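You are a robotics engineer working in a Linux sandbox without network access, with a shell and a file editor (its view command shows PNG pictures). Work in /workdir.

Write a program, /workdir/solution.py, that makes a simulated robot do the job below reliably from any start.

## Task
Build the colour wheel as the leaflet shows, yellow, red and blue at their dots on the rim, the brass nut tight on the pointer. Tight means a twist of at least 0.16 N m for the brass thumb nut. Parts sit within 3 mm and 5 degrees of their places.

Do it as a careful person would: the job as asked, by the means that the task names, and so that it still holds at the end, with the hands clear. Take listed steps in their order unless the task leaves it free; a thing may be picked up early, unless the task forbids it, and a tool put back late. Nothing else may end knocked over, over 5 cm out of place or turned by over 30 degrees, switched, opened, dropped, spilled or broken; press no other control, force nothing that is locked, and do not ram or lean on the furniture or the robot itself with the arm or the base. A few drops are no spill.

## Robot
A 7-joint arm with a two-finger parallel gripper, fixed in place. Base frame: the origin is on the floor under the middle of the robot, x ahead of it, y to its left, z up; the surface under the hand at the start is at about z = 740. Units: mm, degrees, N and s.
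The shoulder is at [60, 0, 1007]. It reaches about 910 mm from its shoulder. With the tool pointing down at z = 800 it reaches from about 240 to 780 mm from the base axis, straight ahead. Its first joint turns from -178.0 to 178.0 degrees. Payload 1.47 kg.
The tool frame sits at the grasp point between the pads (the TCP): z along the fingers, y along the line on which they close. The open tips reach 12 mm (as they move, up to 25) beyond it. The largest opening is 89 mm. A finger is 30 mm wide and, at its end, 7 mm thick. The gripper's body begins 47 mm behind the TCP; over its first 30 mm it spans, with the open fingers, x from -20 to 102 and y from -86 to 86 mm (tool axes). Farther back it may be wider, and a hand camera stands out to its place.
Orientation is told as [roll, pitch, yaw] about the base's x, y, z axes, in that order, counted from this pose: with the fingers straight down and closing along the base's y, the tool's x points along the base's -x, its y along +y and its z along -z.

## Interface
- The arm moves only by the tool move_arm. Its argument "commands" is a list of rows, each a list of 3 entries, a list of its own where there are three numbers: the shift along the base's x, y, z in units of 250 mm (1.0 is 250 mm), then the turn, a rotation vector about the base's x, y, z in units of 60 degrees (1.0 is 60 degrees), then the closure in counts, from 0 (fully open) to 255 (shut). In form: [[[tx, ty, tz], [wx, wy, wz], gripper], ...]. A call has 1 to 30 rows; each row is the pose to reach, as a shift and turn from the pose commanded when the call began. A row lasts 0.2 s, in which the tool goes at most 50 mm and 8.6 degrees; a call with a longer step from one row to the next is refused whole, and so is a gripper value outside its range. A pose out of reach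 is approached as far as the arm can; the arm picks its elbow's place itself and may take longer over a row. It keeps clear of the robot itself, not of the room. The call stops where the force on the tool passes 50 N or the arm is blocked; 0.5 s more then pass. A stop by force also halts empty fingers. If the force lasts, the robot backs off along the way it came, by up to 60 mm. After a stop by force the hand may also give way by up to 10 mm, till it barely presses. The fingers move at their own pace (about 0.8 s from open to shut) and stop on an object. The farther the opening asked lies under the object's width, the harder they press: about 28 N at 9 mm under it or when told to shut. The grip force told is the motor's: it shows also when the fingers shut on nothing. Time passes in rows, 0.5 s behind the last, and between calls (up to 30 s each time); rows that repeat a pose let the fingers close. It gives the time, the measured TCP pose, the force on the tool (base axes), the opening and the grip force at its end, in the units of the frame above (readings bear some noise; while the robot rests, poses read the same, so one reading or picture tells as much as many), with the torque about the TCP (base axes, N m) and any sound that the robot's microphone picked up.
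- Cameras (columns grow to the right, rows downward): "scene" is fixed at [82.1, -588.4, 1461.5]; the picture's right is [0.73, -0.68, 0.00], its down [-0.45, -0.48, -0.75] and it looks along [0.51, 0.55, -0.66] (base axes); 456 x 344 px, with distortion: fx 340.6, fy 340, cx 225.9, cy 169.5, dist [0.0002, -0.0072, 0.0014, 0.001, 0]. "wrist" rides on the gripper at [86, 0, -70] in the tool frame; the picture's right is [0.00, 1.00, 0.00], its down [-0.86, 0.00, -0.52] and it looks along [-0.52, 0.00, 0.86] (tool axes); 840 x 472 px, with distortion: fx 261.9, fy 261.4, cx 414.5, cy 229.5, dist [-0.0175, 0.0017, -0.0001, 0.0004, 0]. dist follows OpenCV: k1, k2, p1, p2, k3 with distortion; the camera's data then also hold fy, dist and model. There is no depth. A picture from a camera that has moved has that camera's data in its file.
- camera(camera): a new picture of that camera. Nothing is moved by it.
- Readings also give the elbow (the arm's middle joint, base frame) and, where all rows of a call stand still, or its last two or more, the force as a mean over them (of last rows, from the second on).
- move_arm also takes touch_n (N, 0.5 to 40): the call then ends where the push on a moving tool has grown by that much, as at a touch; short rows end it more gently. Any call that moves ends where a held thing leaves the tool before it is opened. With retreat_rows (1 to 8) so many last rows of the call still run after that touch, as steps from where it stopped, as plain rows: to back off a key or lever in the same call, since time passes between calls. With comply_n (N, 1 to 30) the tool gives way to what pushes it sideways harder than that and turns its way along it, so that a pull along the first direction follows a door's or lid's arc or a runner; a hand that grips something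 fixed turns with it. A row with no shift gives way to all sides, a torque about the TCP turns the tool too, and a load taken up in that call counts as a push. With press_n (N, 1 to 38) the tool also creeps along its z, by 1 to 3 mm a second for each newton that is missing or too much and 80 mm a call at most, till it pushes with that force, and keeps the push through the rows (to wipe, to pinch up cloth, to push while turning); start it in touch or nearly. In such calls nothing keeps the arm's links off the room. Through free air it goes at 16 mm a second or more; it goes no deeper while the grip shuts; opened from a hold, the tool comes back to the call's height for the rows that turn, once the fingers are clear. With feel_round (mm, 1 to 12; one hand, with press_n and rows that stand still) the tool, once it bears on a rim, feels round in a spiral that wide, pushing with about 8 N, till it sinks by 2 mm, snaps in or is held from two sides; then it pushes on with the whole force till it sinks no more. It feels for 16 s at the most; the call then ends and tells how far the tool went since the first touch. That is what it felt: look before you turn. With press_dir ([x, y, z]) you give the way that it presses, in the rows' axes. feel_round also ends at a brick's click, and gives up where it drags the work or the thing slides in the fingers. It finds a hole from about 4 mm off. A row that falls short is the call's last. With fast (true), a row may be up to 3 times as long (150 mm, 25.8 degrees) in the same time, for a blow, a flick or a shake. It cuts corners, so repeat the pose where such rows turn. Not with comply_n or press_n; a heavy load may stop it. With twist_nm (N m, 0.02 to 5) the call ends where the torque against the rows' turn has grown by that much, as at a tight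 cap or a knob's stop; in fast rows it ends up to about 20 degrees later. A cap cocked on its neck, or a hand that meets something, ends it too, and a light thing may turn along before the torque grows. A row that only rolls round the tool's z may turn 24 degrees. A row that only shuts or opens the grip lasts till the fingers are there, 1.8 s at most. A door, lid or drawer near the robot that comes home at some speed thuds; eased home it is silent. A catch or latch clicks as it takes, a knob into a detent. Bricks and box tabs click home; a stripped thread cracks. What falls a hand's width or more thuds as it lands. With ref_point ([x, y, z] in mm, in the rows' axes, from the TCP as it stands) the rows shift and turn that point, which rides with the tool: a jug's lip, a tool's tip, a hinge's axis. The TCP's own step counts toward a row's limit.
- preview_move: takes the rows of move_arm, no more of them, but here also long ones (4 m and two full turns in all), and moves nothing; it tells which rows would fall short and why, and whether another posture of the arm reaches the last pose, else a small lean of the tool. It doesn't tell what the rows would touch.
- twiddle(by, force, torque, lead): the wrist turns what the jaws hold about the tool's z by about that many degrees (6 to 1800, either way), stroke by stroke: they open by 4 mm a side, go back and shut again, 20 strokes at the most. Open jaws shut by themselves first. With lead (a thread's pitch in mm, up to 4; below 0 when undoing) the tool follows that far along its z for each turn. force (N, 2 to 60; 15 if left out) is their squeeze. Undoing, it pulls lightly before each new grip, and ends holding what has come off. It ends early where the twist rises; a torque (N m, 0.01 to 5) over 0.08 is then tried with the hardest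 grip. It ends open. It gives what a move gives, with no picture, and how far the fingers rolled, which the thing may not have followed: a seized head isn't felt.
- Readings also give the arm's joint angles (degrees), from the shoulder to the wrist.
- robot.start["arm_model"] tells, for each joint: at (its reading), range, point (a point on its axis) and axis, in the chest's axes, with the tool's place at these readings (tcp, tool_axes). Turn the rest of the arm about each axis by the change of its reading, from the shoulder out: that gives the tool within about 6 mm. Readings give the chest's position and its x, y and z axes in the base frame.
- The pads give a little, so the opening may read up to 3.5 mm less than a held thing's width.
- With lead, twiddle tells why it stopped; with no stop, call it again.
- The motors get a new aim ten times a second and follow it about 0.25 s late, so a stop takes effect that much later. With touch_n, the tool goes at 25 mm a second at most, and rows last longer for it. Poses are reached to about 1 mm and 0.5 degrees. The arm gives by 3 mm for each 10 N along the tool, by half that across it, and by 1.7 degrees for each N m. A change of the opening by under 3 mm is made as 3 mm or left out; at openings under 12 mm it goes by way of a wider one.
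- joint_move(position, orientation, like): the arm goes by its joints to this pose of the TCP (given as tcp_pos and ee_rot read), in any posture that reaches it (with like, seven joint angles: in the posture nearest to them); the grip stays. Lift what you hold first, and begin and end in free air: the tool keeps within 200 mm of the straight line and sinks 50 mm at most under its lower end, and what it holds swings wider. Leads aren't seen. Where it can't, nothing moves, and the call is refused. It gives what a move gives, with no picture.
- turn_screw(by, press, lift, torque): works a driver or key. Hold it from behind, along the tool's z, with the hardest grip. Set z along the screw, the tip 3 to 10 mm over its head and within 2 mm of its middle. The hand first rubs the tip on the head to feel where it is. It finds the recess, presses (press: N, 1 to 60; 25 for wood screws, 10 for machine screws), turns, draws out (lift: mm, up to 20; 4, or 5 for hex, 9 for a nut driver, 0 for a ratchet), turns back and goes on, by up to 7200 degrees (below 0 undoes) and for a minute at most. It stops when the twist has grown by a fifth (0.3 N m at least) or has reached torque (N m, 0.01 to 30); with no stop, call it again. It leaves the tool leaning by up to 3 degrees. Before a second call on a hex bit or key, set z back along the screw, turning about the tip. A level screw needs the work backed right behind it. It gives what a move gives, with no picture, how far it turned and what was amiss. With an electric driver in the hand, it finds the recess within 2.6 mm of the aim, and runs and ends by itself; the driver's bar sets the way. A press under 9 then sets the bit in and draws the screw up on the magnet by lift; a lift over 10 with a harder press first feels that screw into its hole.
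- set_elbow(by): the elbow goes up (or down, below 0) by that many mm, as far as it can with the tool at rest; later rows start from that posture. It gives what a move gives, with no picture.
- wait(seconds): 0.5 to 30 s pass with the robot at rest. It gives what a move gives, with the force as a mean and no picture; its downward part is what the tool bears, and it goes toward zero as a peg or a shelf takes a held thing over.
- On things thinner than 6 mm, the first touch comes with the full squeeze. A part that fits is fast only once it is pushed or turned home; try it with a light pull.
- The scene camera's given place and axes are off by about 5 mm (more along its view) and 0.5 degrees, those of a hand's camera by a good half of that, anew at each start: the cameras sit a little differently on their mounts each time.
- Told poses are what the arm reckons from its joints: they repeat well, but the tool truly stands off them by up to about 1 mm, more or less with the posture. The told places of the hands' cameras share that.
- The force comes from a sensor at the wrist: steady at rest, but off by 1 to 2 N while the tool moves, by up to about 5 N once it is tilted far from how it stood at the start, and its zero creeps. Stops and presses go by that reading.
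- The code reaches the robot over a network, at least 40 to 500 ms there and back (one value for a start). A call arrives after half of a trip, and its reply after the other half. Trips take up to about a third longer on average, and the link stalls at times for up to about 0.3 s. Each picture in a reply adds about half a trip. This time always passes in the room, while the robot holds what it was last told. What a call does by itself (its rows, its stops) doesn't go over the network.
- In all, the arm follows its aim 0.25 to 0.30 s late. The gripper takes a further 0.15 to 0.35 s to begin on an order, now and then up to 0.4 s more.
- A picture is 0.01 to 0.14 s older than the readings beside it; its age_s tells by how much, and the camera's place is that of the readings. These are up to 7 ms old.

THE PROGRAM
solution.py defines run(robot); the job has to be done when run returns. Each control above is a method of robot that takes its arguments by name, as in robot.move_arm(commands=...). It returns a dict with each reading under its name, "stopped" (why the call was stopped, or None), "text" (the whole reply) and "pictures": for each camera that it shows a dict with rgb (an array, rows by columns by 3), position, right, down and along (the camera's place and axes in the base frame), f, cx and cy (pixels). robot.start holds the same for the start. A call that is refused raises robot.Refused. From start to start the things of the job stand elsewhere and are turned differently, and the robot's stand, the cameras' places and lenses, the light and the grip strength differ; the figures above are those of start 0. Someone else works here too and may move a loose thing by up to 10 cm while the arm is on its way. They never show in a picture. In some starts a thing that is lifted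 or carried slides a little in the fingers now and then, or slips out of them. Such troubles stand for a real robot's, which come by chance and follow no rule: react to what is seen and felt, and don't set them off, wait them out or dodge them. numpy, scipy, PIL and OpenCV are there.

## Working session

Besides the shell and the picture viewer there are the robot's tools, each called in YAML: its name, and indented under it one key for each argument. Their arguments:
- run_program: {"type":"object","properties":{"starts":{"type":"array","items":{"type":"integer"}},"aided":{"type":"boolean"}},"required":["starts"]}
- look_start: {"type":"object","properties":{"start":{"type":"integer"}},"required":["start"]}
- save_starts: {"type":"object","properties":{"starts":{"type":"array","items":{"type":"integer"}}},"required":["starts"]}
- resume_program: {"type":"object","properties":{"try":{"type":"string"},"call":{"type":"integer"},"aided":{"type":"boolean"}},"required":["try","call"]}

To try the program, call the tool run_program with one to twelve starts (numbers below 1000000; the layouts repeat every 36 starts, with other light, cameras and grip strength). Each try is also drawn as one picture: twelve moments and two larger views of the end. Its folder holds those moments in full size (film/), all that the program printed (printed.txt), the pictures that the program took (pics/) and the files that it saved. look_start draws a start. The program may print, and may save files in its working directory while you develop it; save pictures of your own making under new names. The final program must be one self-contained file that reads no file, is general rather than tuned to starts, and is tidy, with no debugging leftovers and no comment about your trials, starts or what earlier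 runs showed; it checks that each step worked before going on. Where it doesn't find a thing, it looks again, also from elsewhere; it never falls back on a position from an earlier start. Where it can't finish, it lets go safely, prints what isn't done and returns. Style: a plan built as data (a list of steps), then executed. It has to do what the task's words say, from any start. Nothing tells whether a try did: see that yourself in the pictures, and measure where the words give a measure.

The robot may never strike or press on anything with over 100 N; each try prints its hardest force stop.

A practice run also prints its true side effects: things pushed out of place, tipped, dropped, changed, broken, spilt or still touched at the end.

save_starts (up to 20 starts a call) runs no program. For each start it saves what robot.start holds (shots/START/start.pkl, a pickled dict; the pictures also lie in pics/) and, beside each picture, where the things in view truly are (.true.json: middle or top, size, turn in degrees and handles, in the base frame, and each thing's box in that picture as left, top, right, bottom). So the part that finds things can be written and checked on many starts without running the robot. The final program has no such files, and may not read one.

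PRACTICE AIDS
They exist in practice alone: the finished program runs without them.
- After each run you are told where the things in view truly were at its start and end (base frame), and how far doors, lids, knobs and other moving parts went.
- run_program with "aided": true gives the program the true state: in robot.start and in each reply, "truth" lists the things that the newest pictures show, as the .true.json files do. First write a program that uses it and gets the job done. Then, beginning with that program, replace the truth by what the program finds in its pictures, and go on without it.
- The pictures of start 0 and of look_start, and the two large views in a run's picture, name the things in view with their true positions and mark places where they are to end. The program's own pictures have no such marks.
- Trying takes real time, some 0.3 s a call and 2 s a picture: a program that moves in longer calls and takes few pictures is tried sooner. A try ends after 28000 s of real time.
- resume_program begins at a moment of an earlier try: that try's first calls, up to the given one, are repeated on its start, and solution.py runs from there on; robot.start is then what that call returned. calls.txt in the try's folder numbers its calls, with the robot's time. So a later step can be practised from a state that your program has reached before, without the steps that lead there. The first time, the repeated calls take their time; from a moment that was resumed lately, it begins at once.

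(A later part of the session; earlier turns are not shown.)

```bash
cd /workdir && cat src/f_job.py src/g_plan.py
```

```text
# ---------------------------------------------------------------- the job

TORQUE, PITCH = 0.24, 1.25      # N m with which the nut is tightened, and mm to a turn
# Where to try again, in mm from the aim, when a part lands on a rim.
PECKS = np.r_[np.zeros((2, 3)), ring(0.8, 0, 6), arc(1.7, range(30, 390, 45))]


def overhead(x, y):
    """The tool pose from which the camera looks nearly straight down on a place from high up."""
    tool = turn(-Y * 25) @ turn(Z * 180) @ DOWN
    return shift(*(np.array([x, y, TABLE_HEIGHT + 410]) - (tool @ CAMERA)[:3, 3])) @ tool


def facing(target, spin):
    """The most upright tool pose from which the camera sees a place clear of the fingers."""
    tools = [from_polar(heading(target - SHOULDER), 0, 0, 0, -lean, spin)
             for lean in range(0, 60, 10)]
    tools = [shift(*(target - apply(tool, (40, 0, 190)))) @ tool for tool in tools]
    return next((tool for tool in tools if posture(tool)), tools[-1])


class Job:
    """The steps of the plan. Each one raises Setback unless it is seen to have worked."""

    def __init__(self, robot):
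        self.arm, self.bench = Arm(robot), Bench()
        self.planner = Planner(self.bench)
        # The part in the hand, its pose in the tool frame and its width between the fingers.
        self.held = self.grip = self.width = None
        self.oriented = False

    def travel(self, goal):
        self.arm.move(self.planner.way(self.arm.pose, goal, self.arm.opening, self.held, self.grip))

    def back_off(self, distance):
        poses = line(self.arm.pose, self.arm.pose @ shift(z=-distance))
        self.arm.follow(poses + poses[-1:])

    def view_from(self, pose):
        self.travel(pose)
        self.arm.raise_elbow()
        return self.arm.look()

    # ---- looking

    def get_bearings(self):
        """Finds the disc, measures the camera's mount on it and then finds the parts."""
        arm, bench = self.arm, self.bench
        arm.mount, bench.disc_pose = np.eye(4), None
        arm.grip(0)
        for x, y in ((520, 0), (520, 250), (520, -250), (430, 0)):
            arm.swing_to(overhead(x, y))
            arm.move([overhead(x, y)])
            views = [arm.look()]
            if bench.find_disc(views[0]):
                break
        else:
            raise Setback("the disc is not in sight")
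        x, y, _ = centre = bench.disc_pose[:3, 3]
        bench.board_pose = bench.disc_pose @ Board.UNDER_DISC
        for pose in (overhead(x - 80, y + 260), overhead(x - 80, y - 260),
                     facing(centre, 100), facing(centre, -100)):
            self.travel(pose)
            views.append(arm.look())
        arm.mount = bench.calibrate(views)
        self.find_parts(views[:3])
        pointer = bench.parts["pointer"].pose
        if pointer is not None:
            bench.cradles = apply(pointer, corners(((-44, -36, 36, 44), (-14, 0, 14), (-8, 0))))
        self.oriented = True

    def find_parts(self, views):
        charts = [Chart(apply(self.bench.board_pose, (-75, 0, 6)), (300, 640), 2),
                  Chart(apply(self.bench.disc_pose, (0, 0, 12)), (170, 170), 1.5)]
        choices = [(views, 0.62), *(([view], 0.62) for view in views), (views, 0.5)]
        for view in views:
            self.bench.bleach(view)
        for part in self.bench.parts.values():
            if not part.seated and not any(self.bench.search(part, some, chart, quality)
                                           for some, quality in choices for chart in charts):
                part.pose = None

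    def survey(self, variant):
        """Finds the disc and the loose parts again, from a different side with each variant."""
        self.arm.grip(0)
        x, y, _ = self.bench.board_pose[:3, 3] + arc(60 * (variant > 0), [130 * variant])[0]
        offsets = (260, 0, -260) if self.arm.pose[1, 3] > y else (-260, 0, 260)
        views = [self.view_from(overhead(x - 110, y + offset)) for offset in offsets]
        if not any(self.bench.find_disc(views[k]) for k in (1, 0, 2)):
            raise Setback("the disc is not in sight")
        self.find_parts(views)

    def track_disc(self, view, extra=()):
        if not self.bench.track_disc(view, extra):
            raise Setback("the disc is no longer where it was seen")

    def confirm_seated(self, part):
        view = self.arm.look()
        self.track_disc(view, [(part, self.bench.seat_of(part))])
        if not self.bench.check_seat(part, view):
            raise Setback(f"the {part.name} is not down on its seat")

    def astray(self, parts):
        """Those of the parts that are not seen at their seats from any of three sides."""
        for spin in (0, 100, -100):
            if parts:
                view = self.view_from(facing(self.bench.disc_pose[:3, 3], spin))
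                self.track_disc(view)
                parts = [part for part in parts if not self.bench.check_seat(part, view)]
        return parts

    # ---- handling

    def approach(self, part):
        """Brings the open fingers just short of a part, measuring it on the way."""
        arm = self.arm

        def track(view):
            if not self.bench.track(part, view):
                raise Setback(f"the {part.name} is no longer where it was seen")

        if part.pose is None:
            raise Setback(f"the {part.name} is not in sight")
        if part.can_lie or len(part.views) == 1:
            track(self.view_from(facing(part.pose[:3, 3], 0)))
        for distance in (LOOK, HOVER, HOVER, HOVER, HOVER):
            transfer = self.planner.transfer(part, arm.pose)
            part.pose, grasp = transfer.pose, transfer.grasp
            tool = part.pose @ grasp.tool
            if abs(arm.opening - grasp.opening) > 3:
                arm.grip(grasp.opening)
            self.travel(tool @ shift(z=-distance))
            if distance == LOOK:
                arm.raise_elbow()
            track(arm.look())
            step = difference(part.pose @ grasp.tool, tool)
            if distance == HOVER and length(step[:3]) < 6 and length(step[3:]) < 16:
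                return transfer._replace(pose=part.pose)
        raise Setback(f"the {part.name} does not keep its place")

    def reach_round(self, part, tool):
        """Feels the last of the way to a pose that has a part between the fingers."""
        self.arm.move(line(self.arm.pose, tool @ shift(z=-22)))
        self.arm.feel(tool, 3)
        if length(difference(tool, self.arm.pose)[:3]) > 3:
            raise Setback(f"the fingers met something beside the {part.name}")

    def take(self, part, transfer):
        arm, grasp = self.arm, transfer.grasp
        tool = transfer.pose @ grasp.tool
        self.planner.failed.append(tool)
        self.reach_round(part, tool)
        arm.grip(0)
        self.width = grasp.width
        if not self.holding():
            raise Setback(f"the fingers missed the {part.name}")
        x, _, z = apply(inverse(arm.pose), tool[:3, 3])
        self.held, self.grip = part, shift(x, 0, z) @ inverse(grasp.tool)
        self.planner.failed.pop()

    def holding(self):
        return abs(self.arm.opening - self.width) < (9 if self.width > 35 else 2.8)

    def check_hold(self):
        if not self.holding():
            raise Setback(f"the {self.held.name} has slipped out of the fingers")

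    def release(self):
        part, self.held = self.held, None
        self.arm.grip(self.width + RELEASE_GAP)
        part.pose, part.views = self.arm.pose @ self.grip, ()
        self.back_off(RETREAT)

    def put_down(self, goal):
        """Sets the held part on the table or the board."""
        tool = goal @ inverse(self.grip)
        self.travel(shift(z=20) @ tool)
        self.check_hold()
        self.arm.feel(shift(z=-3) @ tool, 1.5, 3)
        self.release()

    def sight(self, sure_of_depth):
        """Measures the held part and the disc in one picture.

        A round part shows too little to tell a slide along the fingers from one across them, so
        only the one that is not known is measured.
        """
        self.check_hold()
        part, view = self.held, self.arm.look()
        if not part.can_lie:
            self.bench.bleach(view)
            spread = (3, 0.3, 0.3 if sure_of_depth else 3, 0.3, 6, 10)
        else:
            spread = (3, 0.3, 0.05, 0.1, 0.3, 4) if sure_of_depth else (0.05, 0.3, 3, 0.1, 0.3, 4)
        starts = [(0, FROM_AFAR), (0, FROM_NEARBY)]
        starts += [(slide, FROM_NEARBY) for slide in (3, 6, 9) if not sure_of_depth]
        fit = best_of(fit_pose(part, [view], view.tool @ shift(z=slide) @ self.grip, spread, stages,
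                               view.tool[:3, :3]) for slide, stages in starts)
        if fit.quality < (0.25 if part.can_lie else 0.45):
            raise Setback(f"the {part.name} has shifted in the fingers")
        self.grip = inverse(view.tool) @ fit.pose
        self.track_disc(view, [(part, fit.pose)])

    def insert(self, part, goal):
        """Lowers the held part into its pocket or on to the post."""
        arm, place = self.arm, inverse(self.bench.disc_pose) @ goal

        def tool_at(height, offset=(0, 0, 0)):
            return (self.bench.disc_pose @ shift(*offset) @ place @ shift(z=height)
                    @ inverse(self.grip))

        def height():
            return (inverse(self.bench.disc_pose @ place) @ arm.pose @ self.grip)[2, 3]

        for _ in range(3):
            self.travel(tool_at(part.entry + 12))
            self.sight(False)
            step = difference(tool_at(part.entry + 12), arm.pose)
            if length(step[:3]) < 4 and length(step[3:]) < 4:
                break
        if self.planner.strain(tool_at(0), part.width + RELEASE_GAP,
                               self.bench.obstacles(part), RETREAT) == np.inf:
            raise Setback(f"the {part.name} sits too much askew in the fingers")
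        for number, offset in enumerate(PECKS):
            arm.settle(tool_at(part.entry + 3, offset))
            arm.feel(tool_at(max(part.entry - 9, -1.5), offset), 1, 3)
            self.check_hold()
            if height() < part.entry - 4:
                break
            if number == 0:
                self.grip = shift(z=height() - part.entry) @ self.grip
                arm.move(line(arm.pose, shift(z=5) @ arm.pose))
                self.sight(True)
        else:
            raise Setback(f"the {part.name} does not go in")
        if height() > part.thread + 2:
            arm.feel(shift(z=part.thread - height() - 2) @ arm.pose, 2.5, 5)
        for width in (1, 1.5, 2, 2):
            if height() > part.thread + 4:      # it rests on the step below the post's thread
                arm.wriggle(width)
        if height() > part.thread + 4:
            raise Setback(f"the {part.name} sticks on its way down")

    def let_go(self):
        """Frees the hand: what it holds is put down where there is room."""
        arm, part = self.arm, self.held
        arm.follow([arm.pose])
        if part and arm.opening > 5:
            self.put_down(self.planner.parking(part, self.grip, self.width))
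        elif arm.pose[2, 3] < TABLE_HEIGHT + 150:
            self.held = None
            arm.grip(arm.opening + RELEASE_GAP)
            self.back_off(RETREAT)
        self.held = None

    def recover(self, variant, name):
        """Frees the hand and takes stock.

        The part named may have got to its seat after all, and a falling nut may turn the pointer.
        """
        self.let_go()
        self.survey(variant)
        part, pointer, nut = (self.bench.parts[key] for key in (name, "pointer", "nut"))
        if part.pose is None or length((part.pose - self.bench.seat_of(part))[:2, 3]) < 25:
            self.astray([part])
        if pointer.seated and not nut.seated:
            self.astray([pointer])

    # ---- the steps

    def install(self, name):
        """Takes a part to its seat, by way of a better place if it lies awkwardly."""
        part = self.bench.parts[name]
        for _ in range(5):
            transfer = self.approach(part)
            self.take(part, transfer)
            if transfer.final:
                break
            self.put_down(transfer.goal)
            self.survey(0)
        else:
            raise Setback(f"the {name} does not come to lie well")
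        self.planner.failed.append(transfer.goal @ transfer.grasp.tool)
        self.insert(part, transfer.goal)
        self.release()
        self.confirm_seated(part)
        self.planner.failed.clear()

    def tighten(self, name):
        """Screws the nut down on to the pointer until the twist at the wrist reaches TORQUE."""
        arm, nut = self.arm, self.bench.parts[name]

        def grasp():
            return min((nut.pose @ symmetry @ nut.grasps[0].tool for symmetry in nut.symmetries),
                       key=lambda tool: abs(to_polar(tool)[5]))

        arm.grip(nut.width + RELEASE_GAP)
        self.travel(grasp() @ shift(z=-HOVER))
        self.confirm_seated(nut)
        self.reach_round(nut, grasp())
        stop = next(filter(None, (arm.twist(TORQUE, PITCH) for _ in range(6))), "it turns freely")
        nut.fast = self.bench.parts["pointer"].fast = arm.opening > nut.width - 5
        self.back_off(RETREAT)
        self.confirm_seated(nut)
        if "torque asked" not in stop or (nut.pose - self.bench.seat_of(nut))[2, 3] > 2.5:
            raise Setback(f"the nut is not tight: {stop}")

    def inspect(self, *names):
        """Checks the parts once more, which leaves the hand well above the wheel."""
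        self.arm.grip(0)
        for part in self.astray([self.bench.parts[name] for name in names]):
            raise Setback(f"the {part.name} is not in its place")


# ---------------------------------------------------------------- the plan

Step = namedtuple("Step", "title action parts")

SEGMENTS = tuple(f"{size} {colour}" for size in ("large", "pale")
                 for colour in ("blue", "red", "yellow", "green", "purple", "orange"))
PLAN = [
    Step("find the disc and the parts", Job.get_bearings, ()),
    *(Step(f"set in the {name} segment", Job.install, (name,)) for name in SEGMENTS),
    Step("check the segments", Job.inspect, SEGMENTS),
    *(Step(f"put the {name} on the post", Job.install, (name,))
      for name in ("sleeve", "pointer", "nut")),
    Step("tighten the nut", Job.tighten, ("nut",)),
    Step("check the finished wheel", Job.inspect, SEGMENTS + ("pointer", "nut")),
]
ATTEMPTS = 10       # for each step


def run(robot):
    job, finished, setbacks, upset = Job(robot), set(), Counter(), None

    def is_done(step):
        if step.action is Job.install:
            return job.bench.parts[step.parts[0]].seated
        return step in finished

    while pending := [step for step in PLAN if not is_done(step)]:
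        step = upset or pending[0]
        if setbacks[step] == ATTEMPTS:
            with suppress(Setback, robot.Refused):
                job.let_go()
            print("Not done:", "; ".join(step.title for step in pending))
            return
        try:
            if upset and job.oriented:
                job.recover(setbacks[step] - 1, step.parts[0])
            else:
                step.action(job, *step.parts)
                finished.add(step)
            upset = None
        except (Setback, robot.Refused) as trouble:
            print(f"Trying to {step.title}: {trouble}")
            setbacks[step] += 1
            upset = step
    print("The colour wheel is built and the nut is tight.")
```

```bash
cd /workdir && cat src/a_geometry.py src/b_pictures.py
```

```text
"""Builds the colour wheel of the leaflet: twelve segments, the sleeve, the pointer and the nut.

Everything is measured with the wrist camera. Each part has an edge model that is fitted to the
pictures, on the table before it is taken and in the hand, together with the disc, before it is
set in. Units are mm, degrees and N; poses are 4 x 4 matrices in the base frame.
"""
from collections import Counter, namedtuple
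from contextlib import suppress
from functools import cached_property
from itertools import product

import cv2
import numpy as np
from scipy.spatial.transform import Rotation


class Setback(Exception):
    """An attempt has failed in a way that another look and another go can mend."""


# ---------------------------------------------------------------- geometry

X, Y, Z = np.eye(3)


def frame(rotation=np.eye(3), position=(0, 0, 0)):
    pose = np.eye(4)
    pose[:3, :3], pose[:3, 3] = rotation, position
    return pose


def shift(x=0.0, y=0.0, z=0.0):
    return frame(position=(x, y, z))


def turn(vector):
    """The turn by a rotation vector."""
    return frame(cv2.Rodrigues(np.radians(np.asarray(vector, float)))[0])


def inverse(pose):
    return frame(pose[:3, :3].T, -pose[:3, :3].T @ pose[:3, 3])


def apply(pose, points):
    return np.asarray(points, float) @ pose[:3, :3].T + pose[:3, 3]


def nudged(pose, step, axes=np.eye(3)):
    """The pose shifted by step[:3] and turned on the spot by step[3:], both in the given axes."""
    step = np.asarray(step, float)
    return frame(turn(axes @ step[3:6])[:3, :3] @ pose[:3, :3], pose[:3, 3] + axes @ step[:3])


def difference(goal, pose):
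    """The step that nudges pose to goal."""
    rotation = Rotation.from_matrix(goal[:3, :3] @ pose[:3, :3].T)
    return np.r_[goal[:3, 3] - pose[:3, 3], rotation.as_rotvec(degrees=True)]


def length(vector):
    return np.linalg.norm(vector, axis=-1)


def unit(vector):
    return vector / (length(vector)[..., None] + 1e-12)


def wrapped(angle):
    return (angle + 180) % 360 - 180


def heading(vector):
    return np.degrees(np.arctan2(vector[1], vector[0]))


def angle_between(first, second):
    return np.degrees(np.arccos(np.clip(first @ second, -1, 1)))


def swing(source, target):
    """The rotation vector of the shortest turn from one unit vector to another."""
    return unit(np.cross(source, target)) * angle_between(source, target)


def arc(radius, angles, z=0.0):
    angles = np.radians(angles)
    return np.c_[radius * np.cos(angles), radius * np.sin(angles), np.full(len(angles), float(z))]


def ring(radius, z=0.0, count=36):
    return arc(radius, np.arange(count) * 360 / count, z)


def corners(box):
    return np.stack(np.meshgrid(*box), -1).reshape(-1, 3).astype(float)


def ramp(values, zero, one):
    return np.clip((values - zero) / (one - zero), 0, 1)


def disk(radius):
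    return cv2.getStructuringElement(cv2.MORPH_ELLIPSE, (2 * int(radius) + 1,) * 2)


# ---------------------------------------------------------------- the hand and the arm's reach

TIP = 25.0                  # the half-shut fingers end this far beyond the TCP
DOWN = frame(np.diag([-1.0, 1.0, -1.0]))
CAMERA = frame(np.array([[0, -0.8559, -0.5171], [1, 0, 0], [0, -0.5171, 0.8559]]), (86.3, 0, -69.5))
BODY_BOXES = [((-38, 38), (-60, 60), (-150, -47)),
              ((38, 108), (-30, 30), (-110, -52)),
              ((-55, 55), (-55, 55), (-300, -150))]

TABLE_HEIGHT = 740.0
SHOULDER = np.array([60.0, 0.0, 1007.0])
UPPER_ARM, FOREARM, WRIST_OFFSET, HAND_LENGTH = 297.7, 351.2, 76.0, 247.0


def finger_boxes(opening):
    """Both fingers and their links as (x, y, z) ranges in the tool frame."""
    half = opening / 2
    sections = [(15, half, half + 7, 5, TIP), (15, half, half + 12, -17, 5),
                (17, half - 1, half + 19, -28, -17), (17, half - 1, half + 46, -50, -28)]
    return [((-depth, depth), sorted((side * inner, side * outer)), (back, front))
            for depth, inner, outer, back, front in sections for side in (-1, 1)]


def distance_to(boxes, points):
    """The least distance between some boxes and some points."""
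    boxes, points = np.array(boxes, float), points[:, None]
    gaps = np.maximum(boxes[..., 0] - points, points - boxes[..., 1]).clip(0)
    return length(gaps).min(initial=np.inf)


def posture(tool):
    """The joint angles, roughly, that reach a pose with the elbow up; None if out of reach."""
    across, along = tool[:3, 0], tool[:3, 2]
    flange = tool[:3, 3] - HAND_LENGTH * along - SHOULDER
    forearm = unit(flange * [1, 1, 0])
    for _ in range(4):
        bend = unit(forearm - along * (forearm @ along))
        wrist = flange - WRIST_OFFSET * bend
        outward, span = unit(wrist * [1, 1, 0]), np.clip(length(wrist), 100, 645)
        at_shoulder, at_elbow = (np.degrees(np.arccos((a * a + b * b - c * c) / (2 * a * b)))
                                 for a, b, c in ((UPPER_ARM, span, FOREARM),
                                                 (UPPER_ARM, FOREARM, span)))
        shoulder = angle_between(unit(wrist), Z) - at_shoulder - 10.2
        elbow = 202.9 - at_elbow
        forearm = apply(turn(np.cross(Z, outward) * (shoulder + elbow)), Z)
    pitch = angle_between(forearm, along)
    roll = np.degrees(np.arctan2(along @ np.cross(bend, across), bend @ across))
    twist = angle_between(unit(np.cross(forearm, along)), np.cross(Z, outward))
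    if 142 < length(wrist) < 630 and pitch > 12 and twist < 100 and abs(roll) < 153:
        return [float(angle) for angle in (heading(wrist), shoulder, 0, elbow, 0, pitch, roll)]
    return None


def to_polar(tool):
    """A tool pose as azimuth, radius, height, two leans and a spin (0: the camera is outermost)."""
    offset = tool[:3, 3] - SHOULDER
    local = turn(-Z * heading(offset)) @ tool
    lean = swing(-Z, local[:3, 2])
    spin = heading((turn(-lean) @ local)[:3, 0])
    return np.r_[heading(offset), length(offset[:2]), tool[2, 3], lean[:2], spin]


def from_polar(azimuth, radius, z, sideways, inwards, spin):
    return (shift(*SHOULDER[:2]) @ turn(Z * azimuth) @ shift(radius, 0, z)
            @ turn((sideways, inwards, 0)) @ turn(Z * (spin + 180)) @ DOWN)


def rows_needed(start, goal):
    step = difference(goal, start)
    return max(length(step[:3]) / 45, length(step[3:]) / 8)


def eased(rows):
    """Shares of a way that takes so many full rows, for a gentle start and end."""
    return (1 - np.cos(np.linspace(0, np.pi, int(1.6 * rows) + 3)[1:])) / 2


def steps_to(start, goal, count):
    """The poses of a straight move at an even pace."""
    return [nudged(start, difference(goal, start) * k / count) for k in range(1, count + 1)]


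def line(start, goal):
    """The poses of a straight move that starts and ends gently."""
    step = difference(goal, start)
    return [nudged(start, share * step) for share in eased(rows_needed(start, goal))]


# ---------------------------------------------------------------- pictures

Paint = namedtuple("Paint", "hue saturation value tolerance")   # value: as a share of white

WOOD = Paint(29, 0.52, 0.75, 6)
BRASS = Paint(42, 0.62, 0.80, 7)
PAINTS = {
    "large yellow": Paint(47, 0.79, 1.05, 7), "pale yellow": Paint(50, 0.34, 1.08, 10),
    "large orange": Paint(24, 0.73, 1.14, 7), "pale orange": Paint(29, 0.42, 1.05, 8),
    "large red": Paint(1, 0.71, 0.88, 9), "pale red": Paint(5, 0.36, 1.05, 11),
    "large purple": Paint(269, 0.53, 0.70, 16), "pale purple": Paint(273, 0.25, 0.94, 20),
    "large blue": Paint(223, 0.68, 0.86, 14), "pale blue": Paint(215, 0.33, 1.01, 16),
    "large green": Paint(130, 0.55, 0.66, 20), "pale green": Paint(112, 0.24, 0.94, 28),
}


def rgb_of(paint):
    return cv2.cvtColor(np.float32([[paint[:3]]]), cv2.COLOR_HSV2RGB)[0, 0]


def chroma_of(paint):
    """The paint's colour less its grey part."""
    return rgb_of(paint) - rgb_of(paint).mean()


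def white_of(picture):
    """The colour that white has in this light, from the nearly grey pixels."""
    pixels = picture["rgb"][:300:3, ::3].reshape(-1, 3).astype(np.float32)
    top = pixels.max(1)
    grey = pixels[(pixels.min(1) > 0.7 * top) & (top > 60) & (top < 250)]
    cast = np.median(grey / grey.mean(1, keepdims=True), 0)
    return cast * np.percentile(pixels.mean(1), 80)


def told_pose(picture):
    u, _, vt = np.linalg.svd(np.c_[picture["right"], picture["down"], picture["along"]])
    return frame(u @ vt, picture["position"])


class Chart:
    """A square grid on a level plane: rows run along x and columns along y."""

    def __init__(self, centre, half_size, pitch):
        self.pitch, self.z = pitch, centre[2]
        self.xs, self.ys = (centre[k] + np.arange(-half_size[k], half_size[k] + 1e-6, pitch)
                            for k in range(2))
        x, y = np.meshgrid(self.xs, self.ys, indexing="ij")
        self.points = np.stack([x, y, np.full_like(x, self.z)], -1)


class View:
    """A picture of the wrist camera with the poses that camera and tool had."""

    def __init__(self, picture, camera, tool, opening, white):
        self.camera, self.tool, self.opening = camera, tool, opening
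        self.focal = np.array([picture["f"], picture.get("fy", picture["f"])])
        self.centre = np.array([picture["cx"], picture["cy"]])
        self.lens = np.array(picture.get("dist", np.zeros(5)), float)
        self.size = picture["rgb"].shape[:2]
        self.set_colours(cv2.GaussianBlur(picture["rgb"] / white, (0, 0), 0.7))

    def set_colours(self, rgb):
        self.rgb, self.maps = np.float32(rgb), {}
        self.grey, self.hsv = self.rgb.mean(2), cv2.split(cv2.cvtColor(self.rgb, cv2.COLOR_RGB2HSV))

    @property
    def eye(self):
        return self.camera[:3, 3]

    def project(self, points):
        local = (points - self.eye) @ self.camera[:3, :3]
        depth = np.maximum(local[..., 2], 1.0)
        x, y = (np.clip(local[..., k] / depth, -2.5, 2.5) for k in range(2))
        k1, k2, p1, p2, k3 = self.lens
        r2 = x * x + y * y
        gain = 1 + r2 * (k1 + r2 * (k2 + r2 * k3))
        u = x * gain + 2 * p1 * x * y + p2 * (r2 + 2 * x * x)
        v = y * gain + 2 * p2 * x * y + p1 * (r2 + 2 * y * y)
        return np.stack([u, v], -1) * self.focal + self.centre

    def ground(self, pixel, z):
        """The point at height z that a pixel shows."""
        flat = (np.array([[pixel]], float) - self.centre) / self.focal
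        ray = self.camera[:3, :3] @ np.r_[cv2.undistortPoints(flat, np.eye(3), self.lens)[0, 0], 1]
        return self.eye + ray * (z - self.eye[2]) / min(ray[2], -1e-3)

    @staticmethod
    def sample(image, pixels, outside=0.0, order=cv2.INTER_LINEAR):
        grid = np.float32(pixels).reshape(len(pixels), -1, 2)
        values = cv2.remap(image, grid, None, order, borderValue=(outside,) * 4)
        return values.reshape(pixels.shape[:-1] + image.shape[2:])

    def hull(self, points):
        """The indices of the points that make up their convex outline in the picture."""
        return cv2.convexHull(np.float32(self.project(points)), returnPoints=False).ravel()

    def stencil(self, polygons, margin=0):
        """1 inside the given polygons of the room, else 0."""
        mask = np.zeros(self.size, np.uint8)
        for polygon in polygons:
            cv2.fillPoly(mask, [np.int32(self.project(polygon) * 16)], 1, shift=4)
        return np.float32(cv2.dilate(mask, disk(margin)) if margin else mask)

    @cached_property
    def hand(self):
        """1 where the hand hides the room."""
        solids = [apply(self.tool, corners(box)) for box in finger_boxes(self.opening)]
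        solids.append(apply(self.tool, corners(((-20, 20), (-90, 90), (-70, -43)))))
        return self.stencil([solid[self.hull(solid)] for solid in solids], 2)

    def tint(self, direction):
        """How much of a colour direction each pixel has."""
        key = tuple(direction)
        if key not in self.maps:
            self.maps[key] = self.rgb @ np.float32(unit(direction))
        return self.maps[key]

    def likeness(self, paint):
        """0 to 1 for each pixel: whether it shows this paint, lit or shaded."""
        if paint not in self.maps:
            hue, saturation, value = self.hsv
            share = saturation / paint.saturation
            match = (ramp(abs(wrapped(hue - paint.hue)), 1.5 * paint.tolerance, paint.tolerance)
                     * ramp(share, 0.45, 0.7) * ramp(share, 2.1, 1.7)
                     * ramp(share * value / paint.value, 0.15, 0.3))
            self.maps[paint] = np.float32(match)
        return self.maps[paint]

    def blackness(self):
        """0 to 1 for each pixel: whether it shows something colourless and darker than the mat."""
        if "black" not in self.maps:
            _, saturation, value = self.hsv
            self.maps["black"] = np.float32(ramp(value, 0.50, 0.25) * ramp(saturation, 0.35, 0.2))
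        return self.maps["black"]


# ---------------------------------------------------------------- fitting edge models

# Model points, their outward normals in the picture, and an image that falls off across them.
Edges = namedtuple("Edges", "points normals image")
Fit = namedtuple("Fit", "pose quality")

FROM_AFAR = ((10, False), (7, False), (4, False), (2.5, True), (1.5, True))
FROM_NEARBY = FROM_AFAR[2:]


def curve_edges(view, pose, points, outward, image):
    """Edges along a level curve of a model."""
    here = view.project(apply(pose, points))
    ahead = unit(view.project(apply(pose, points + 0.2 * np.cross(outward, Z))) - here)
    normals = ahead[:, ::-1] * [-1, 1]
    side = np.sum((view.project(apply(pose, points + 0.2 * outward)) - here) * normals, 1)
    return Edges(points, normals * np.sign(side)[:, None], image)


def outline_edges(view, pose, solid, image, spacing=2.5):
    """Edges along the silhouette of a convex solid."""
    loop = solid[view.hull(apply(pose, solid))]
    loop = np.r_[loop, loop[:1]]
    pixels = view.project(apply(pose, loop))
    steps = np.diff(pixels, axis=0)
    run = np.r_[0, np.cumsum(length(steps))]
    marks = np.arange(spacing / 2, run[-1], spacing)
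    side = np.searchsorted(run, marks) - 1
    share = (marks - run[side]) / (run[side + 1] - run[side])
    normals = unit(steps[side])[:, ::-1] * [-1, 1]
    normals *= np.sign(np.sum((pixels[side] - pixels.mean(0)) * normals, 1))[:, None]
    return Edges(loop[side] + share[:, None] * (loop[side + 1] - loop[side]), normals, image)


def chosen(edges, keep):
    return Edges(edges.points[keep], edges.normals[keep], edges.image)


def unhidden(view, pose, edges, mask):
    """The edges that lie in the picture and off the mask."""
    if not len(edges.points):
        return edges
    return chosen(edges, view.sample(mask, view.project(apply(pose, edges.points)), 1.0) < 0.01)


def match_edges(view, pose, edges, reach):
    """For each edge point the steepest fall of its image within reach pixels along the normal."""
    pixels = view.project(apply(pose, edges.points))
    offsets = np.arange(-reach - 1, reach + 1.01, 0.5)
    lines = pixels[:, None] + offsets[:, None] * edges.normals[:, None]
    along = edges.normals[:, None, ::-1] * [-1, 1]
    profile = sum(view.sample(edges.image, lines + k * along, order=cv2.INTER_CUBIC)
                  for k in (-1, 0, 1)) / 3
    fall, offsets = profile[:, :-2] - profile[:, 2:], offsets[1:-1]
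    peaks = (fall[:, 1:-1] >= fall[:, :-2]) & (fall[:, 1:-1] > fall[:, 2:])
    merit = peaks * fall[:, 1:-1] * (1 - 0.3 * (offsets[1:-1] / reach) ** 2)
    best, rows = merit.argmax(1) + 1, np.arange(len(pixels))
    before, peak, after = (fall[rows, best + k] for k in (-1, 0, 1))
    offset = offsets[best] + 0.25 * (after - before) / np.maximum(2 * peak - before - after, 1e-6)
    found = merit.max(1) > max(0.25 * np.percentile(peak, 75), 0.008)
    targets = pixels + offset[:, None] * edges.normals
    return edges.points[found], edges.normals[found], targets[found]


def fit_model(shape, views, place, spread, stages, blind=None):
    """Finds the x for which place(x, view) lays the shape's edges on those of the views.

    spread tells how far each entry of x is expected from zero. Returns x and the share of the
    visible edge points that were met.
    """
    spread = np.asarray(spread, float)
    x, quality = np.zeros(len(spread)), 0.0
    for reach, fine in stages:
        matches, visible = [], 0
        for view in views:
            pose = place(x, view)
            mask = view.hand if blind is None else np.maximum(view.hand, blind)
            sets = [unhidden(view, pose, edges, mask) for edges in shape.edges(view, pose, fine)]
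            visible += sum(len(edges.points) for edges in sets)
            found = [match_edges(view, pose, edges, reach) for edges in sets if len(edges.points)]
            if found:
                matches.append((view, *map(np.concatenate, zip(*found))))
        if sum(len(match[1]) for match in matches) < 12:
            return x, 0.0

        def misses(guess):
            return np.concatenate([
                np.sum((view.project(apply(place(guess, view), points)) - targets) * normals, 1)
                for view, points, normals, targets in matches])

        miss = misses(x)
        slopes = np.array([(misses(x + step) - miss) / 0.01 for step in 0.01 * np.eye(len(x))]).T
        for _ in range(4):
            weighted = slopes.T / (1 + (3 * miss / reach) ** 2)
            x = x - np.linalg.solve(weighted @ slopes + np.diag(spread ** -2),
                                    weighted @ miss + x / spread ** 2)
            miss = misses(x)
        quality = np.sum(np.exp(-0.5 * (miss / 0.75) ** 2)) / visible
    return x, quality


def fit_pose(shape, views, guess, spread, stages=FROM_AFAR, axes=np.eye(3), blind=None):
    """The pose near guess that suits the views best."""
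    x, quality = fit_model(shape, views, lambda x, _: nudged(guess, x, axes), spread, stages, blind)
    return Fit(nudged(guess, x, axes), quality)


def best_of(fits):
    return max(fits, key=lambda fit: fit.quality, default=Fit(None, 0.0))


def match_template(image, chart, outline, turns, count=4):
    """The places (score, pose) where a flat outline covers a bright patch of a chart's image."""
    radius = int(length(outline[:, :2]).max() / chart.pitch) + 5
    slack = radius // 2
    kernels = []
    for angle in turns:
        inside = np.zeros((2 * radius + 1,) * 2, np.uint8)
        polygon = apply(turn(Z * angle), outline)[:, 1::-1] / chart.pitch + radius
        cv2.fillPoly(inside, [np.int32(polygon * 16)], 1, shift=4)
        border = cv2.dilate(inside, disk(4)) - cv2.dilate(inside, disk(1))
        kernels.append(np.float32(inside / inside.sum() - border / border.sum()))
    density = (cv2.filter2D(image, -1, kernels[0]) if len(kernels) == 1
               else cv2.GaussianBlur(image, (0, 0), radius / 2.5))
    padded = np.pad(image, radius + slack)
    places = []
    for _ in range(count):
        row, column = np.unravel_index(density.argmax(), density.shape)
        if density[row, column] < 0.03:
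            break
        cv2.circle(density, (int(column), int(row)), radius, 0, -1)
        size = 2 * (radius + slack) + 1
        window = padded[row:row + size, column:column + size]
        scores = np.array([cv2.matchTemplate(window, kernel, cv2.TM_CCORR) for kernel in kernels])
        k, i, j = np.unravel_index(scores.argmax(), scores.shape)
        position = chart.points[row, column] + chart.pitch * np.array([i - slack, j - slack, 0])
        places.append((scores.max(), shift(*position) @ turn(Z * turns[k])))
    return places
```

```bash
cd /workdir && cat src/c_shapes.py
```

```text
# ---------------------------------------------------------------- the things on the bench

def prism(outline, bottom, top, layers=2):
    return np.concatenate([outline + Z * z for z in np.linspace(bottom, top, layers)])


def between(start, end, count):
    return np.linspace(start, end, count + 2)[1:-1]


def polygon(vertices, spacing):
    """Points on the sides of a counter-clockwise polygon, and the outward normals there."""
    vertices = np.array([(x, y, 0.0) for x, y in vertices])
    sides = list(zip(vertices, np.roll(vertices, -1, 0)))
    points = [between(start, end, int(length(end - start) / spacing)) for start, end in sides]
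    normals = [unit(np.cross(end - start, Z)) for start, end in sides]
    return np.concatenate(points), np.repeat(normals, [len(side) for side in points], 0)


class Board:
    """The dark work board under the disc. The origin lies in the middle of its top."""

    HALF_SIZE, THICKNESS = (160, 440), 9.0
    UNDER_DISC = shift(22, 0, -23)

    def __init__(self):
        x, y = self.HALF_SIZE
        self.outline, self.outward = polygon([(x, -y), (x, y), (-x, y), (-x, -y)], 8)
        # The hand keeps off the leaflet that leans behind the board and off the wall at its left.
        leaflet = [(x + 28 + 0.3 * z, across, z)
                   for across in range(-345, 346, 15) for z in range(0, 330, 15)]
        wall = [(along, y + 210, z) for along in range(-400, 300, 25) for z in range(0, 500, 25)]
        self.surroundings = np.array(leaflet + wall, float)

    def edges(self, view, pose, fine):
        return [curve_edges(view, pose, self.outline, self.outward, view.tint(-np.ones(3)))]


class Disc:
    """The origin lies in the middle, level with the ribs; x points to the yellow dot."""

    RADIUS, POCKET_DEPTH, POST_HEIGHT = 135.0, 7.0, 52.0
    DOTS = {"large yellow": 0, "large blue": 120, "large red": -120}

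    def __init__(self):
        points, outward = [], []
        for sector in range(0, 360, 60):
            for radius, sense, count in ((self.RADIUS, 1, 14), (120.7, -1, 12), (74.9, 1, 8),
                                         (70.8, -1, 8), (27, 1, 4)):
                angles = sector + between(-26, 26, count)
                points.append(arc(radius, angles))
                outward.append(arc(sense, angles))
            for side in (-1, 1):
                rib = turn(Z * (sector + 30))
                radii = np.r_[between(28, 69, 6), between(76, 119, 6)]
                points.append(apply(rib, np.outer(radii, X) + 2.0 * side * Y))
                outward.append(apply(rib, np.tile(side * Y, (len(radii), 1))))
        self.points, self.outward = np.concatenate(points), np.concatenate(outward)
        self.cloud = np.r_[self.points, prism(ring(self.RADIUS, 0, 120), -20, 0, 3),
                           prism(ring(4, 0, 6), 0, self.POST_HEIGHT, 14)]

    def edges(self, view, pose, fine):
        return [curve_edges(view, pose, self.points, self.outward, view.grey)]

    def dot_strength(self, view, pose):
        """0 to 3: how clearly the three dots show at their places."""
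        dots = {name: apply(pose, arc(128, [angle]) + ring(2.5, 0, 6))
                for name, angle in self.DOTS.items()}
        return sum(view.sample(view.likeness(PAINTS[name]), view.project(dot)).mean()
                   for name, dot in dots.items())

    def sighting(self, view, chart):
        """Where on a chart a view shows the bright rim, turned by its dots; else None."""
        image = view.sample(view.grey, view.project(chart.points))
        reach = int(150 / chart.pitch)
        radii = length(np.mgrid[-reach:reach + 1, -reach:reach + 1].T * chart.pitch)
        rim, beyond = abs(radii - 128) < 6, abs(radii - 143) < 6
        contrast = cv2.filter2D(image, -1, np.float32(rim / rim.sum() - beyond / beyond.sum()))
        centre = chart.points[np.unravel_index(contrast.argmax(), contrast.shape)]
        poses = [shift(*centre) @ turn(Z * angle) for angle in np.arange(0, 360, 1.5)]
        pose = max(poses, key=lambda pose: self.dot_strength(view, pose))
        return pose if self.dot_strength(view, pose) > 1.0 else None


# tool: its pose in the frame of a part; width and opening: between the fingers, shut and on their
# way; exact: whether the part can be set in from this grasp.
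Grasp = namedtuple("Grasp", "tool width opening exact cost")


class Part:
    """A loose part, whose z axis points up when it is seated. Each kind has:

    solids       convex point sets that make it up
    outline      its shape from above, and the turns at which to look for that
    rests        the ways in which it may lie
    symmetries   the turns that leave it as it is
    width        what the fingers measure when they hold it
    holds        leans of the tool against its axis, each with the x and z of the fingertips
    spins        the turns of the tool about its axis with which it can be held
    pinches      other places to take it: points of its surface, and the line to close along
    seat         its place in the frame of the disc
    entry        how far above the seat it first meets the ribs or the post
    thread       how far above the seat it stays until it is screwed down
    play         how far it may be off its seat sideways
    most_lean    the greatest lean of a hold from which it can be set in
    can_lie      whether it is round and may lie on its side
    """

    pose, seated, fast = None, False, False
    views = ()      # the pictures that show it where it lies now
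    turns, spins, poor_spins = [0], [0], []
    rests = symmetries = [np.eye(4)]
    can_lie, play, thread, most_lean = False, 0.05, 0.0, 10

    @cached_property
    def cloud(self):
        return np.concatenate(self.solids)

    @cached_property
    def radius(self):
        return length(self.cloud[:, :2]).max()

    @cached_property
    def grasps(self):
        return [Grasp(turn(Z * spin) @ shift(x=sense * x, z=z) @ turn(-Y * sense * lean) @ DOWN
                      @ shift(z=-TIP), self.width, self.width + 19, lean <= self.most_lean,
                      0.08 * lean + (abs(spin) in self.poor_spins))
                for lean, x, z in self.holds for spin in self.spins
                for sense in ((1, -1) if lean else (1,))]

    def makeshifts(self):
        """Grasps that serve to get it out of a bad spot or pose."""
        grasps = []
        for (points, closing), angle in product(self.pinches, range(0, 360, 15)):
            axes = turn(swing(Y, closing)) @ turn(Y * angle)
            if (self.pose @ axes)[2, 2] > -0.4:
                continue
            cloud, points = apply(axes.T, self.cloud), apply(axes.T, points)
            one, other = points[points[:, 1].argmax()], points[points[:, 1].argmin()]
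            width, (x, y, _) = (one - other)[1], (one + other) / 2
            skew = angle_between(unit(one - other), Y)
            for offset, depth in product((0, -10, 10), (8, 4)):
                tip = np.array([x + offset, y, max(one[2], other[2]) + depth])
                local = cloud - tip
                covered = local[(abs(local[:, 0]) < 16) & (local[:, 2] < 1)]
                if np.all(abs(covered[:, 1]) < width / 2 + 2) and np.all(covered[:, 2] > -50):
                    cost = 0.08 * skew + 0.1 * abs(offset) + 0.4 * (8 - depth)
                    grasps += [Grasp(axes @ shift(*tip - TIP * Z) @ turn(Z * spin), width,
                                     width + gap, False, cost + 0.6 * (11 - gap))
                               for spin in (0, 180) for gap in (11, 5)]
        return grasps

    def restings(self):
        """Ways to put it down, the most useful first. A flat part let go aslant falls flat."""
        aslant = turn(-Y * 45) @ turn(-Z * heading(self.pose[2]))
        return [np.eye(4), turn(Y * 90) if self.can_lie else aslant, frame(self.pose[:3, :3])]

    def is_edge_on(self, view, pose):
        return not self.can_lie and abs(unit(apply(inverse(pose), view.eye))[2]) < 0.3

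    def likeness(self, view):
        return view.likeness(self.paint)

    def image(self, view, fine):
        return view.tint(chroma_of(self.paint)) if fine else self.likeness(view)

    def sightings(self, view, chart):
        """Places (score, pose) on a chart where a view shows a patch of its colour and size."""
        image = view.sample(self.likeness(view) * (1 - view.hand), view.project(chart.points))
        return match_template(image, chart, self.outline, self.turns)

    def silhouette(self, view, pose, solids=None):
        placed = [apply(pose, solid) for solid in solids or self.solids]
        return [solid[view.hull(solid)] for solid in placed]

    def hole_edges(self, view, pose, radius, z):
        """The rim of a dark hole in the end face at z, if that face is turned to the camera."""
        seen = np.sign(z) * unit(apply(inverse(pose), view.eye) - Z * z)[2] > 0.35
        edges = curve_edges(view, pose, ring(radius, z, 24), ring(-1, 0, 24), view.grey)
        return chosen(edges, np.full(24, seen))

    def plate_edges(self, view, pose, fine, top, foot):
        """The silhouette of a plate: the farther rim where its wall faces the camera."""
        eye = apply(inverse(pose), view.eye)
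        facing = np.sum((eye - self.outline) * self.outward, 1) > 0
        upper, lower = (self.outline + Z * z for z in ((top, foot) if eye[2] > 0 else (foot, top)))
        edges = curve_edges(view, pose, np.where(facing[:, None], lower, upper), self.outward,
                            self.image(view, fine))
        wall = view.project(apply(pose, upper)) - view.project(apply(pose, lower))
        wall = abs(np.sum(wall * edges.normals, 1))
        blurred = facing & (wall > 0.8) & (wall < 3.5)
        return chosen(edges, ~(blurred & fine))


class Segment(Part):
    """The origin lies at the foot of the knob; x points away from the middle of the wheel."""

    RADII = {"large": (76.0, 98.0, 120.0), "pale": (28.0, 49.0, 70.0)}      # inner, knob, outer
    HEADINGS = {"yellow": 0, "orange": -60, "red": -120, "purple": 180, "blue": 120, "green": 60}
    # With these spins the fingers hide much of the plate from the camera.
    POOR_SPINS = {"large": (15, 105, 135, 150), "pale": (0, 30, 105, 120, 135, 150, 165)}
    THICKNESS, INSET = 9.8, 2.8

    width, entry, play = 12.8, Disc.POCKET_DEPTH, 0.3
    holds = [(0, 0, 1.8), (10, 2, 4.4), (19, 5, 6.7), (28, 7, 8.8), (42, 9, 11.8)]
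    turns, spins = range(0, 360, 10), range(-165, 181, 15)
    rests = [np.eye(4)] + [turn(axis) for axis in np.r_[ring(16, 0, 5), ring(38, 0, 6)]]

    def __init__(self, name):
        size, colour = name.split()
        inner, knob, outer = self.RADII[size]
        self.name, self.paint, self.poor_spins = name, PAINTS[name], self.POOR_SPINS[size]
        self.seat = (turn(Z * self.HEADINGS[colour])
                     @ shift(x=knob, z=self.THICKNESS - Disc.POCKET_DEPTH))

        def rim(radius, shares):
            return arc(radius, shares * (30 - np.degrees(np.arcsin(self.INSET / radius))))

        far, near = (between(-1, 1, int(radius / 2.5)) for radius in (outer, inner))
        left, right = (between(*(rim(radius, np.array([side]))[0] for radius in (outer, inner)), 16)
                       for side in (1, -1))
        self.outline = np.r_[rim(outer, far), left, rim(inner, -near), right[::-1]] - knob * X
        self.outward = np.r_[unit(rim(outer, far)), arc(1, [120] * 16),
                             -unit(rim(inner, -near)), arc(1, [-120] * 16)]
        self.tops = [np.concatenate([rim(radius, np.linspace(start, start + 0.5, 4))
                                     for radius in np.linspace(inner, outer, 5)]) - knob * X
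                     for start in (-1, -0.5, 0, 0.5)]
        self.knob = np.r_[prism(ring(6.4, 0, 28), 0, 13, 3), ring(4, 17.4, 28)]
        self.solids = [prism(top, -self.THICKNESS, 0) for top in self.tops] + [self.knob]
        faces = [point - 6 * normal for point, normal in zip(self.outline[::5], self.outward[::5])]
        self.pinches = [(prism(point[None], -self.THICKNESS, 0), Z) for point in faces]
        for angle, roll in product((0, -12, 12), (10, -10, 25, -25, 40, -40)):
            rims = np.r_[arc(inner, [angle]), arc(outer, [angle])] - knob * X
            self.pinches.append((prism(rims, -self.THICKNESS, 0),
                                 apply(turn(Z * angle) @ turn(Y * roll), X)))

    def restings(self):
        """If it can't be turned knob up, it is easiest to take again with its outer rim raised."""
        *knob_up, as_it_is = super().restings()
        return [*knob_up, turn(-Y * 35) @ turn(X * 180), as_it_is]

    def knob_contrast(self, view, pose):
        """How much the place of the knob stands out from the plate, were it knob up."""
        knob = view.stencil(self.silhouette(view, pose, [self.knob])) * (1 - view.hand)
        plate = view.stencil(self.silhouette(view, pose, self.tops)) * (1 - view.hand)
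        knob, plate = view.rgb[knob * plate > 0], view.rgb[plate > knob]
        if min(len(knob), len(plate)) < 15:
            return None
        paint = np.median(plate, 0)
        return np.percentile(length(knob - paint), 35) / length(paint)

    def silhouette(self, view, pose, solids=None):
        exposed = self.tops + [self.knob] if self.seated else None
        return super().silhouette(view, pose, solids or exposed)

    def edges(self, view, pose, fine):
        rim = self.plate_edges(view, pose, fine, -0.8, -1.3 if self.seated else -8.7)
        if apply(inverse(pose), view.eye)[2] < 0:
            return [rim]
        behind_knob = view.stencil(self.silhouette(view, pose, [self.knob]), 2)
        sets = [unhidden(view, pose, rim, behind_knob)]
        if fine:
            contrast = 0.75 * rgb_of(WOOD) - rgb_of(self.paint)
            knob = outline_edges(view, pose, self.knob, view.tint(contrast))
            plate = cv2.erode(view.stencil(self.silhouette(view, pose, self.tops)), disk(3))
            sets.append(unhidden(view, pose, knob, 1 - plate))
        return sets


class Sleeve(Part):
    """The origin lies in its middle."""

    name, paint, can_lie = "sleeve", WOOD, True
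    solids, outline = [prism(ring(11, 0, 48), -14.5, 14.5, 4)], ring(13)
    rests = [np.eye(4)] + [turn(Z * angle) @ turn(Y * 90) for angle in range(0, 180, 30)]
    symmetries = [turn(Z * angle) @ turn(X * flip)
                  for flip in (0, 180) for angle in range(0, 360, 30)]
    holds = [(0, 0, -3.5), (10, 0, -3), (19, 0, -2), (30, -3.5, -4.5), (60, 1.7, 3), (90, 5, 0)]
    pinches = [(np.outer((-14.5, 14.5), Z), Z)] + [
        (np.outer((-11, 11), closing) + Z * z, closing)
        for closing in arc(1, range(0, 180, 15)) for z in (-7, 7)]
    width, seat, entry = 21.9, shift(z=14.5), Disc.POST_HEIGHT

    def edges(self, view, pose, fine):
        sets = [outline_edges(view, pose, self.solids[0], self.image(view, fine))]
        if fine and not self.seated:
            sets += [self.hole_edges(view, pose, 4.3, z) for z in (-14.5, 14.5)]
        return sets


class Pointer(Part):
    """The origin lies in the middle of its hole; x runs along it."""

    name = "pointer"
    outline, outward = polygon([(100, 0), (20, 12), (-20, 12), (-100, 0), (-20, -12), (20, -12)], 3)
    solids = [prism(outline, -4, 4)]
    turns, symmetries = range(0, 180, 4), [turn(axis * 180) for axis in (0 * X, X, Y, Z)]
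    rests = [np.eye(4), turn(Y * 8), turn(-Y * 8)] + [
        shift(x=x) @ turn(X * roll) for x in (0, -20, 20) for roll in (90, 45, -45)]
    holds = [(0, 0, -2.2), (19, 0, 2.7)]
    pinches = [(np.array([(x, y, -4), (x, y, 4)]), Z) for x in range(-60, 61, 15) for y in (-4, 4)]
    pinches += [(np.array([(x, -y, z), (x, y, z)]), Y) for z in (-2, 2)
                for x, y in ((0, 12), (-45, 10.3), (45, 10.3), (-70, 6.5), (70, 6.5))]
    width, seat, entry = 24.0, shift(z=29 + 4) @ turn(Z * 90), Disc.POST_HEIGHT - 29

    def likeness(self, view):
        return view.blackness()

    def image(self, view, fine):
        return view.tint(-np.ones(3))

    def edges(self, view, pose, fine):
        if self.is_edge_on(view, pose):
            return [outline_edges(view, pose, self.cloud, self.image(view, fine))]
        sets = [self.plate_edges(view, pose, fine, 3.5, -3.6)]
        if fine and not self.seated:
            sets += [self.hole_edges(view, pose, 4.2, z) for z in (-4, 4)]
        return sets


class Nut(Part):
    """The origin lies in the middle of its eight-lobed head; the shank points down."""

    LOBES = np.arange(22.5, 360, 45)

    name, paint, can_lie = "nut", BRASS, True
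    solids = [np.r_[prism(arc(12.6, LOBES), -6, 6.3, 3), arc(11.7, LOBES, 7.1), ring(7, 7.9, 16)],
              prism(ring(7, 0, 32), -13, -6)]
    outline = ring(13)
    rests = ([turn(Z * angle) @ turn(Y * pitch) for pitch in (0, 180) for angle in (0, 22)]
             + [turn(Z * angle) @ turn(Y * 90) for angle in range(0, 360, 30)])
    symmetries = [turn(Z * angle) for angle in range(0, 360, 45)]
    holds = [(0, 0, -3.5), (10, 0, -3), (19, 0, -2), (30, -2.5, -3.5), (60, 2.5, 2), (90, 5, 0),
             (120, 3, -6.5), (180, 0, -4)]
    pinches = [(np.outer((-13, 7.9), Z), Z)] + [
        (np.outer((-12.3, 12.3), closing), closing) for closing in arc(1, range(0, 180, 15))]
    width, seat, entry = 25.0, shift(z=29 + 8 + 13), Disc.POST_HEIGHT - 29 - 8
    thread, most_lean = 7.5, 0

    def edges(self, view, pose, fine):
        sets = [unhidden(view, pose, outline_edges(view, pose, solid, self.image(view, fine)),
                         view.stencil(self.silhouette(view, pose, [other])))
                for solid, other in (self.solids, self.solids[::-1])]
        if fine:
            sets.append(self.hole_edges(view, pose, 4.0, -13))
        return sets
```

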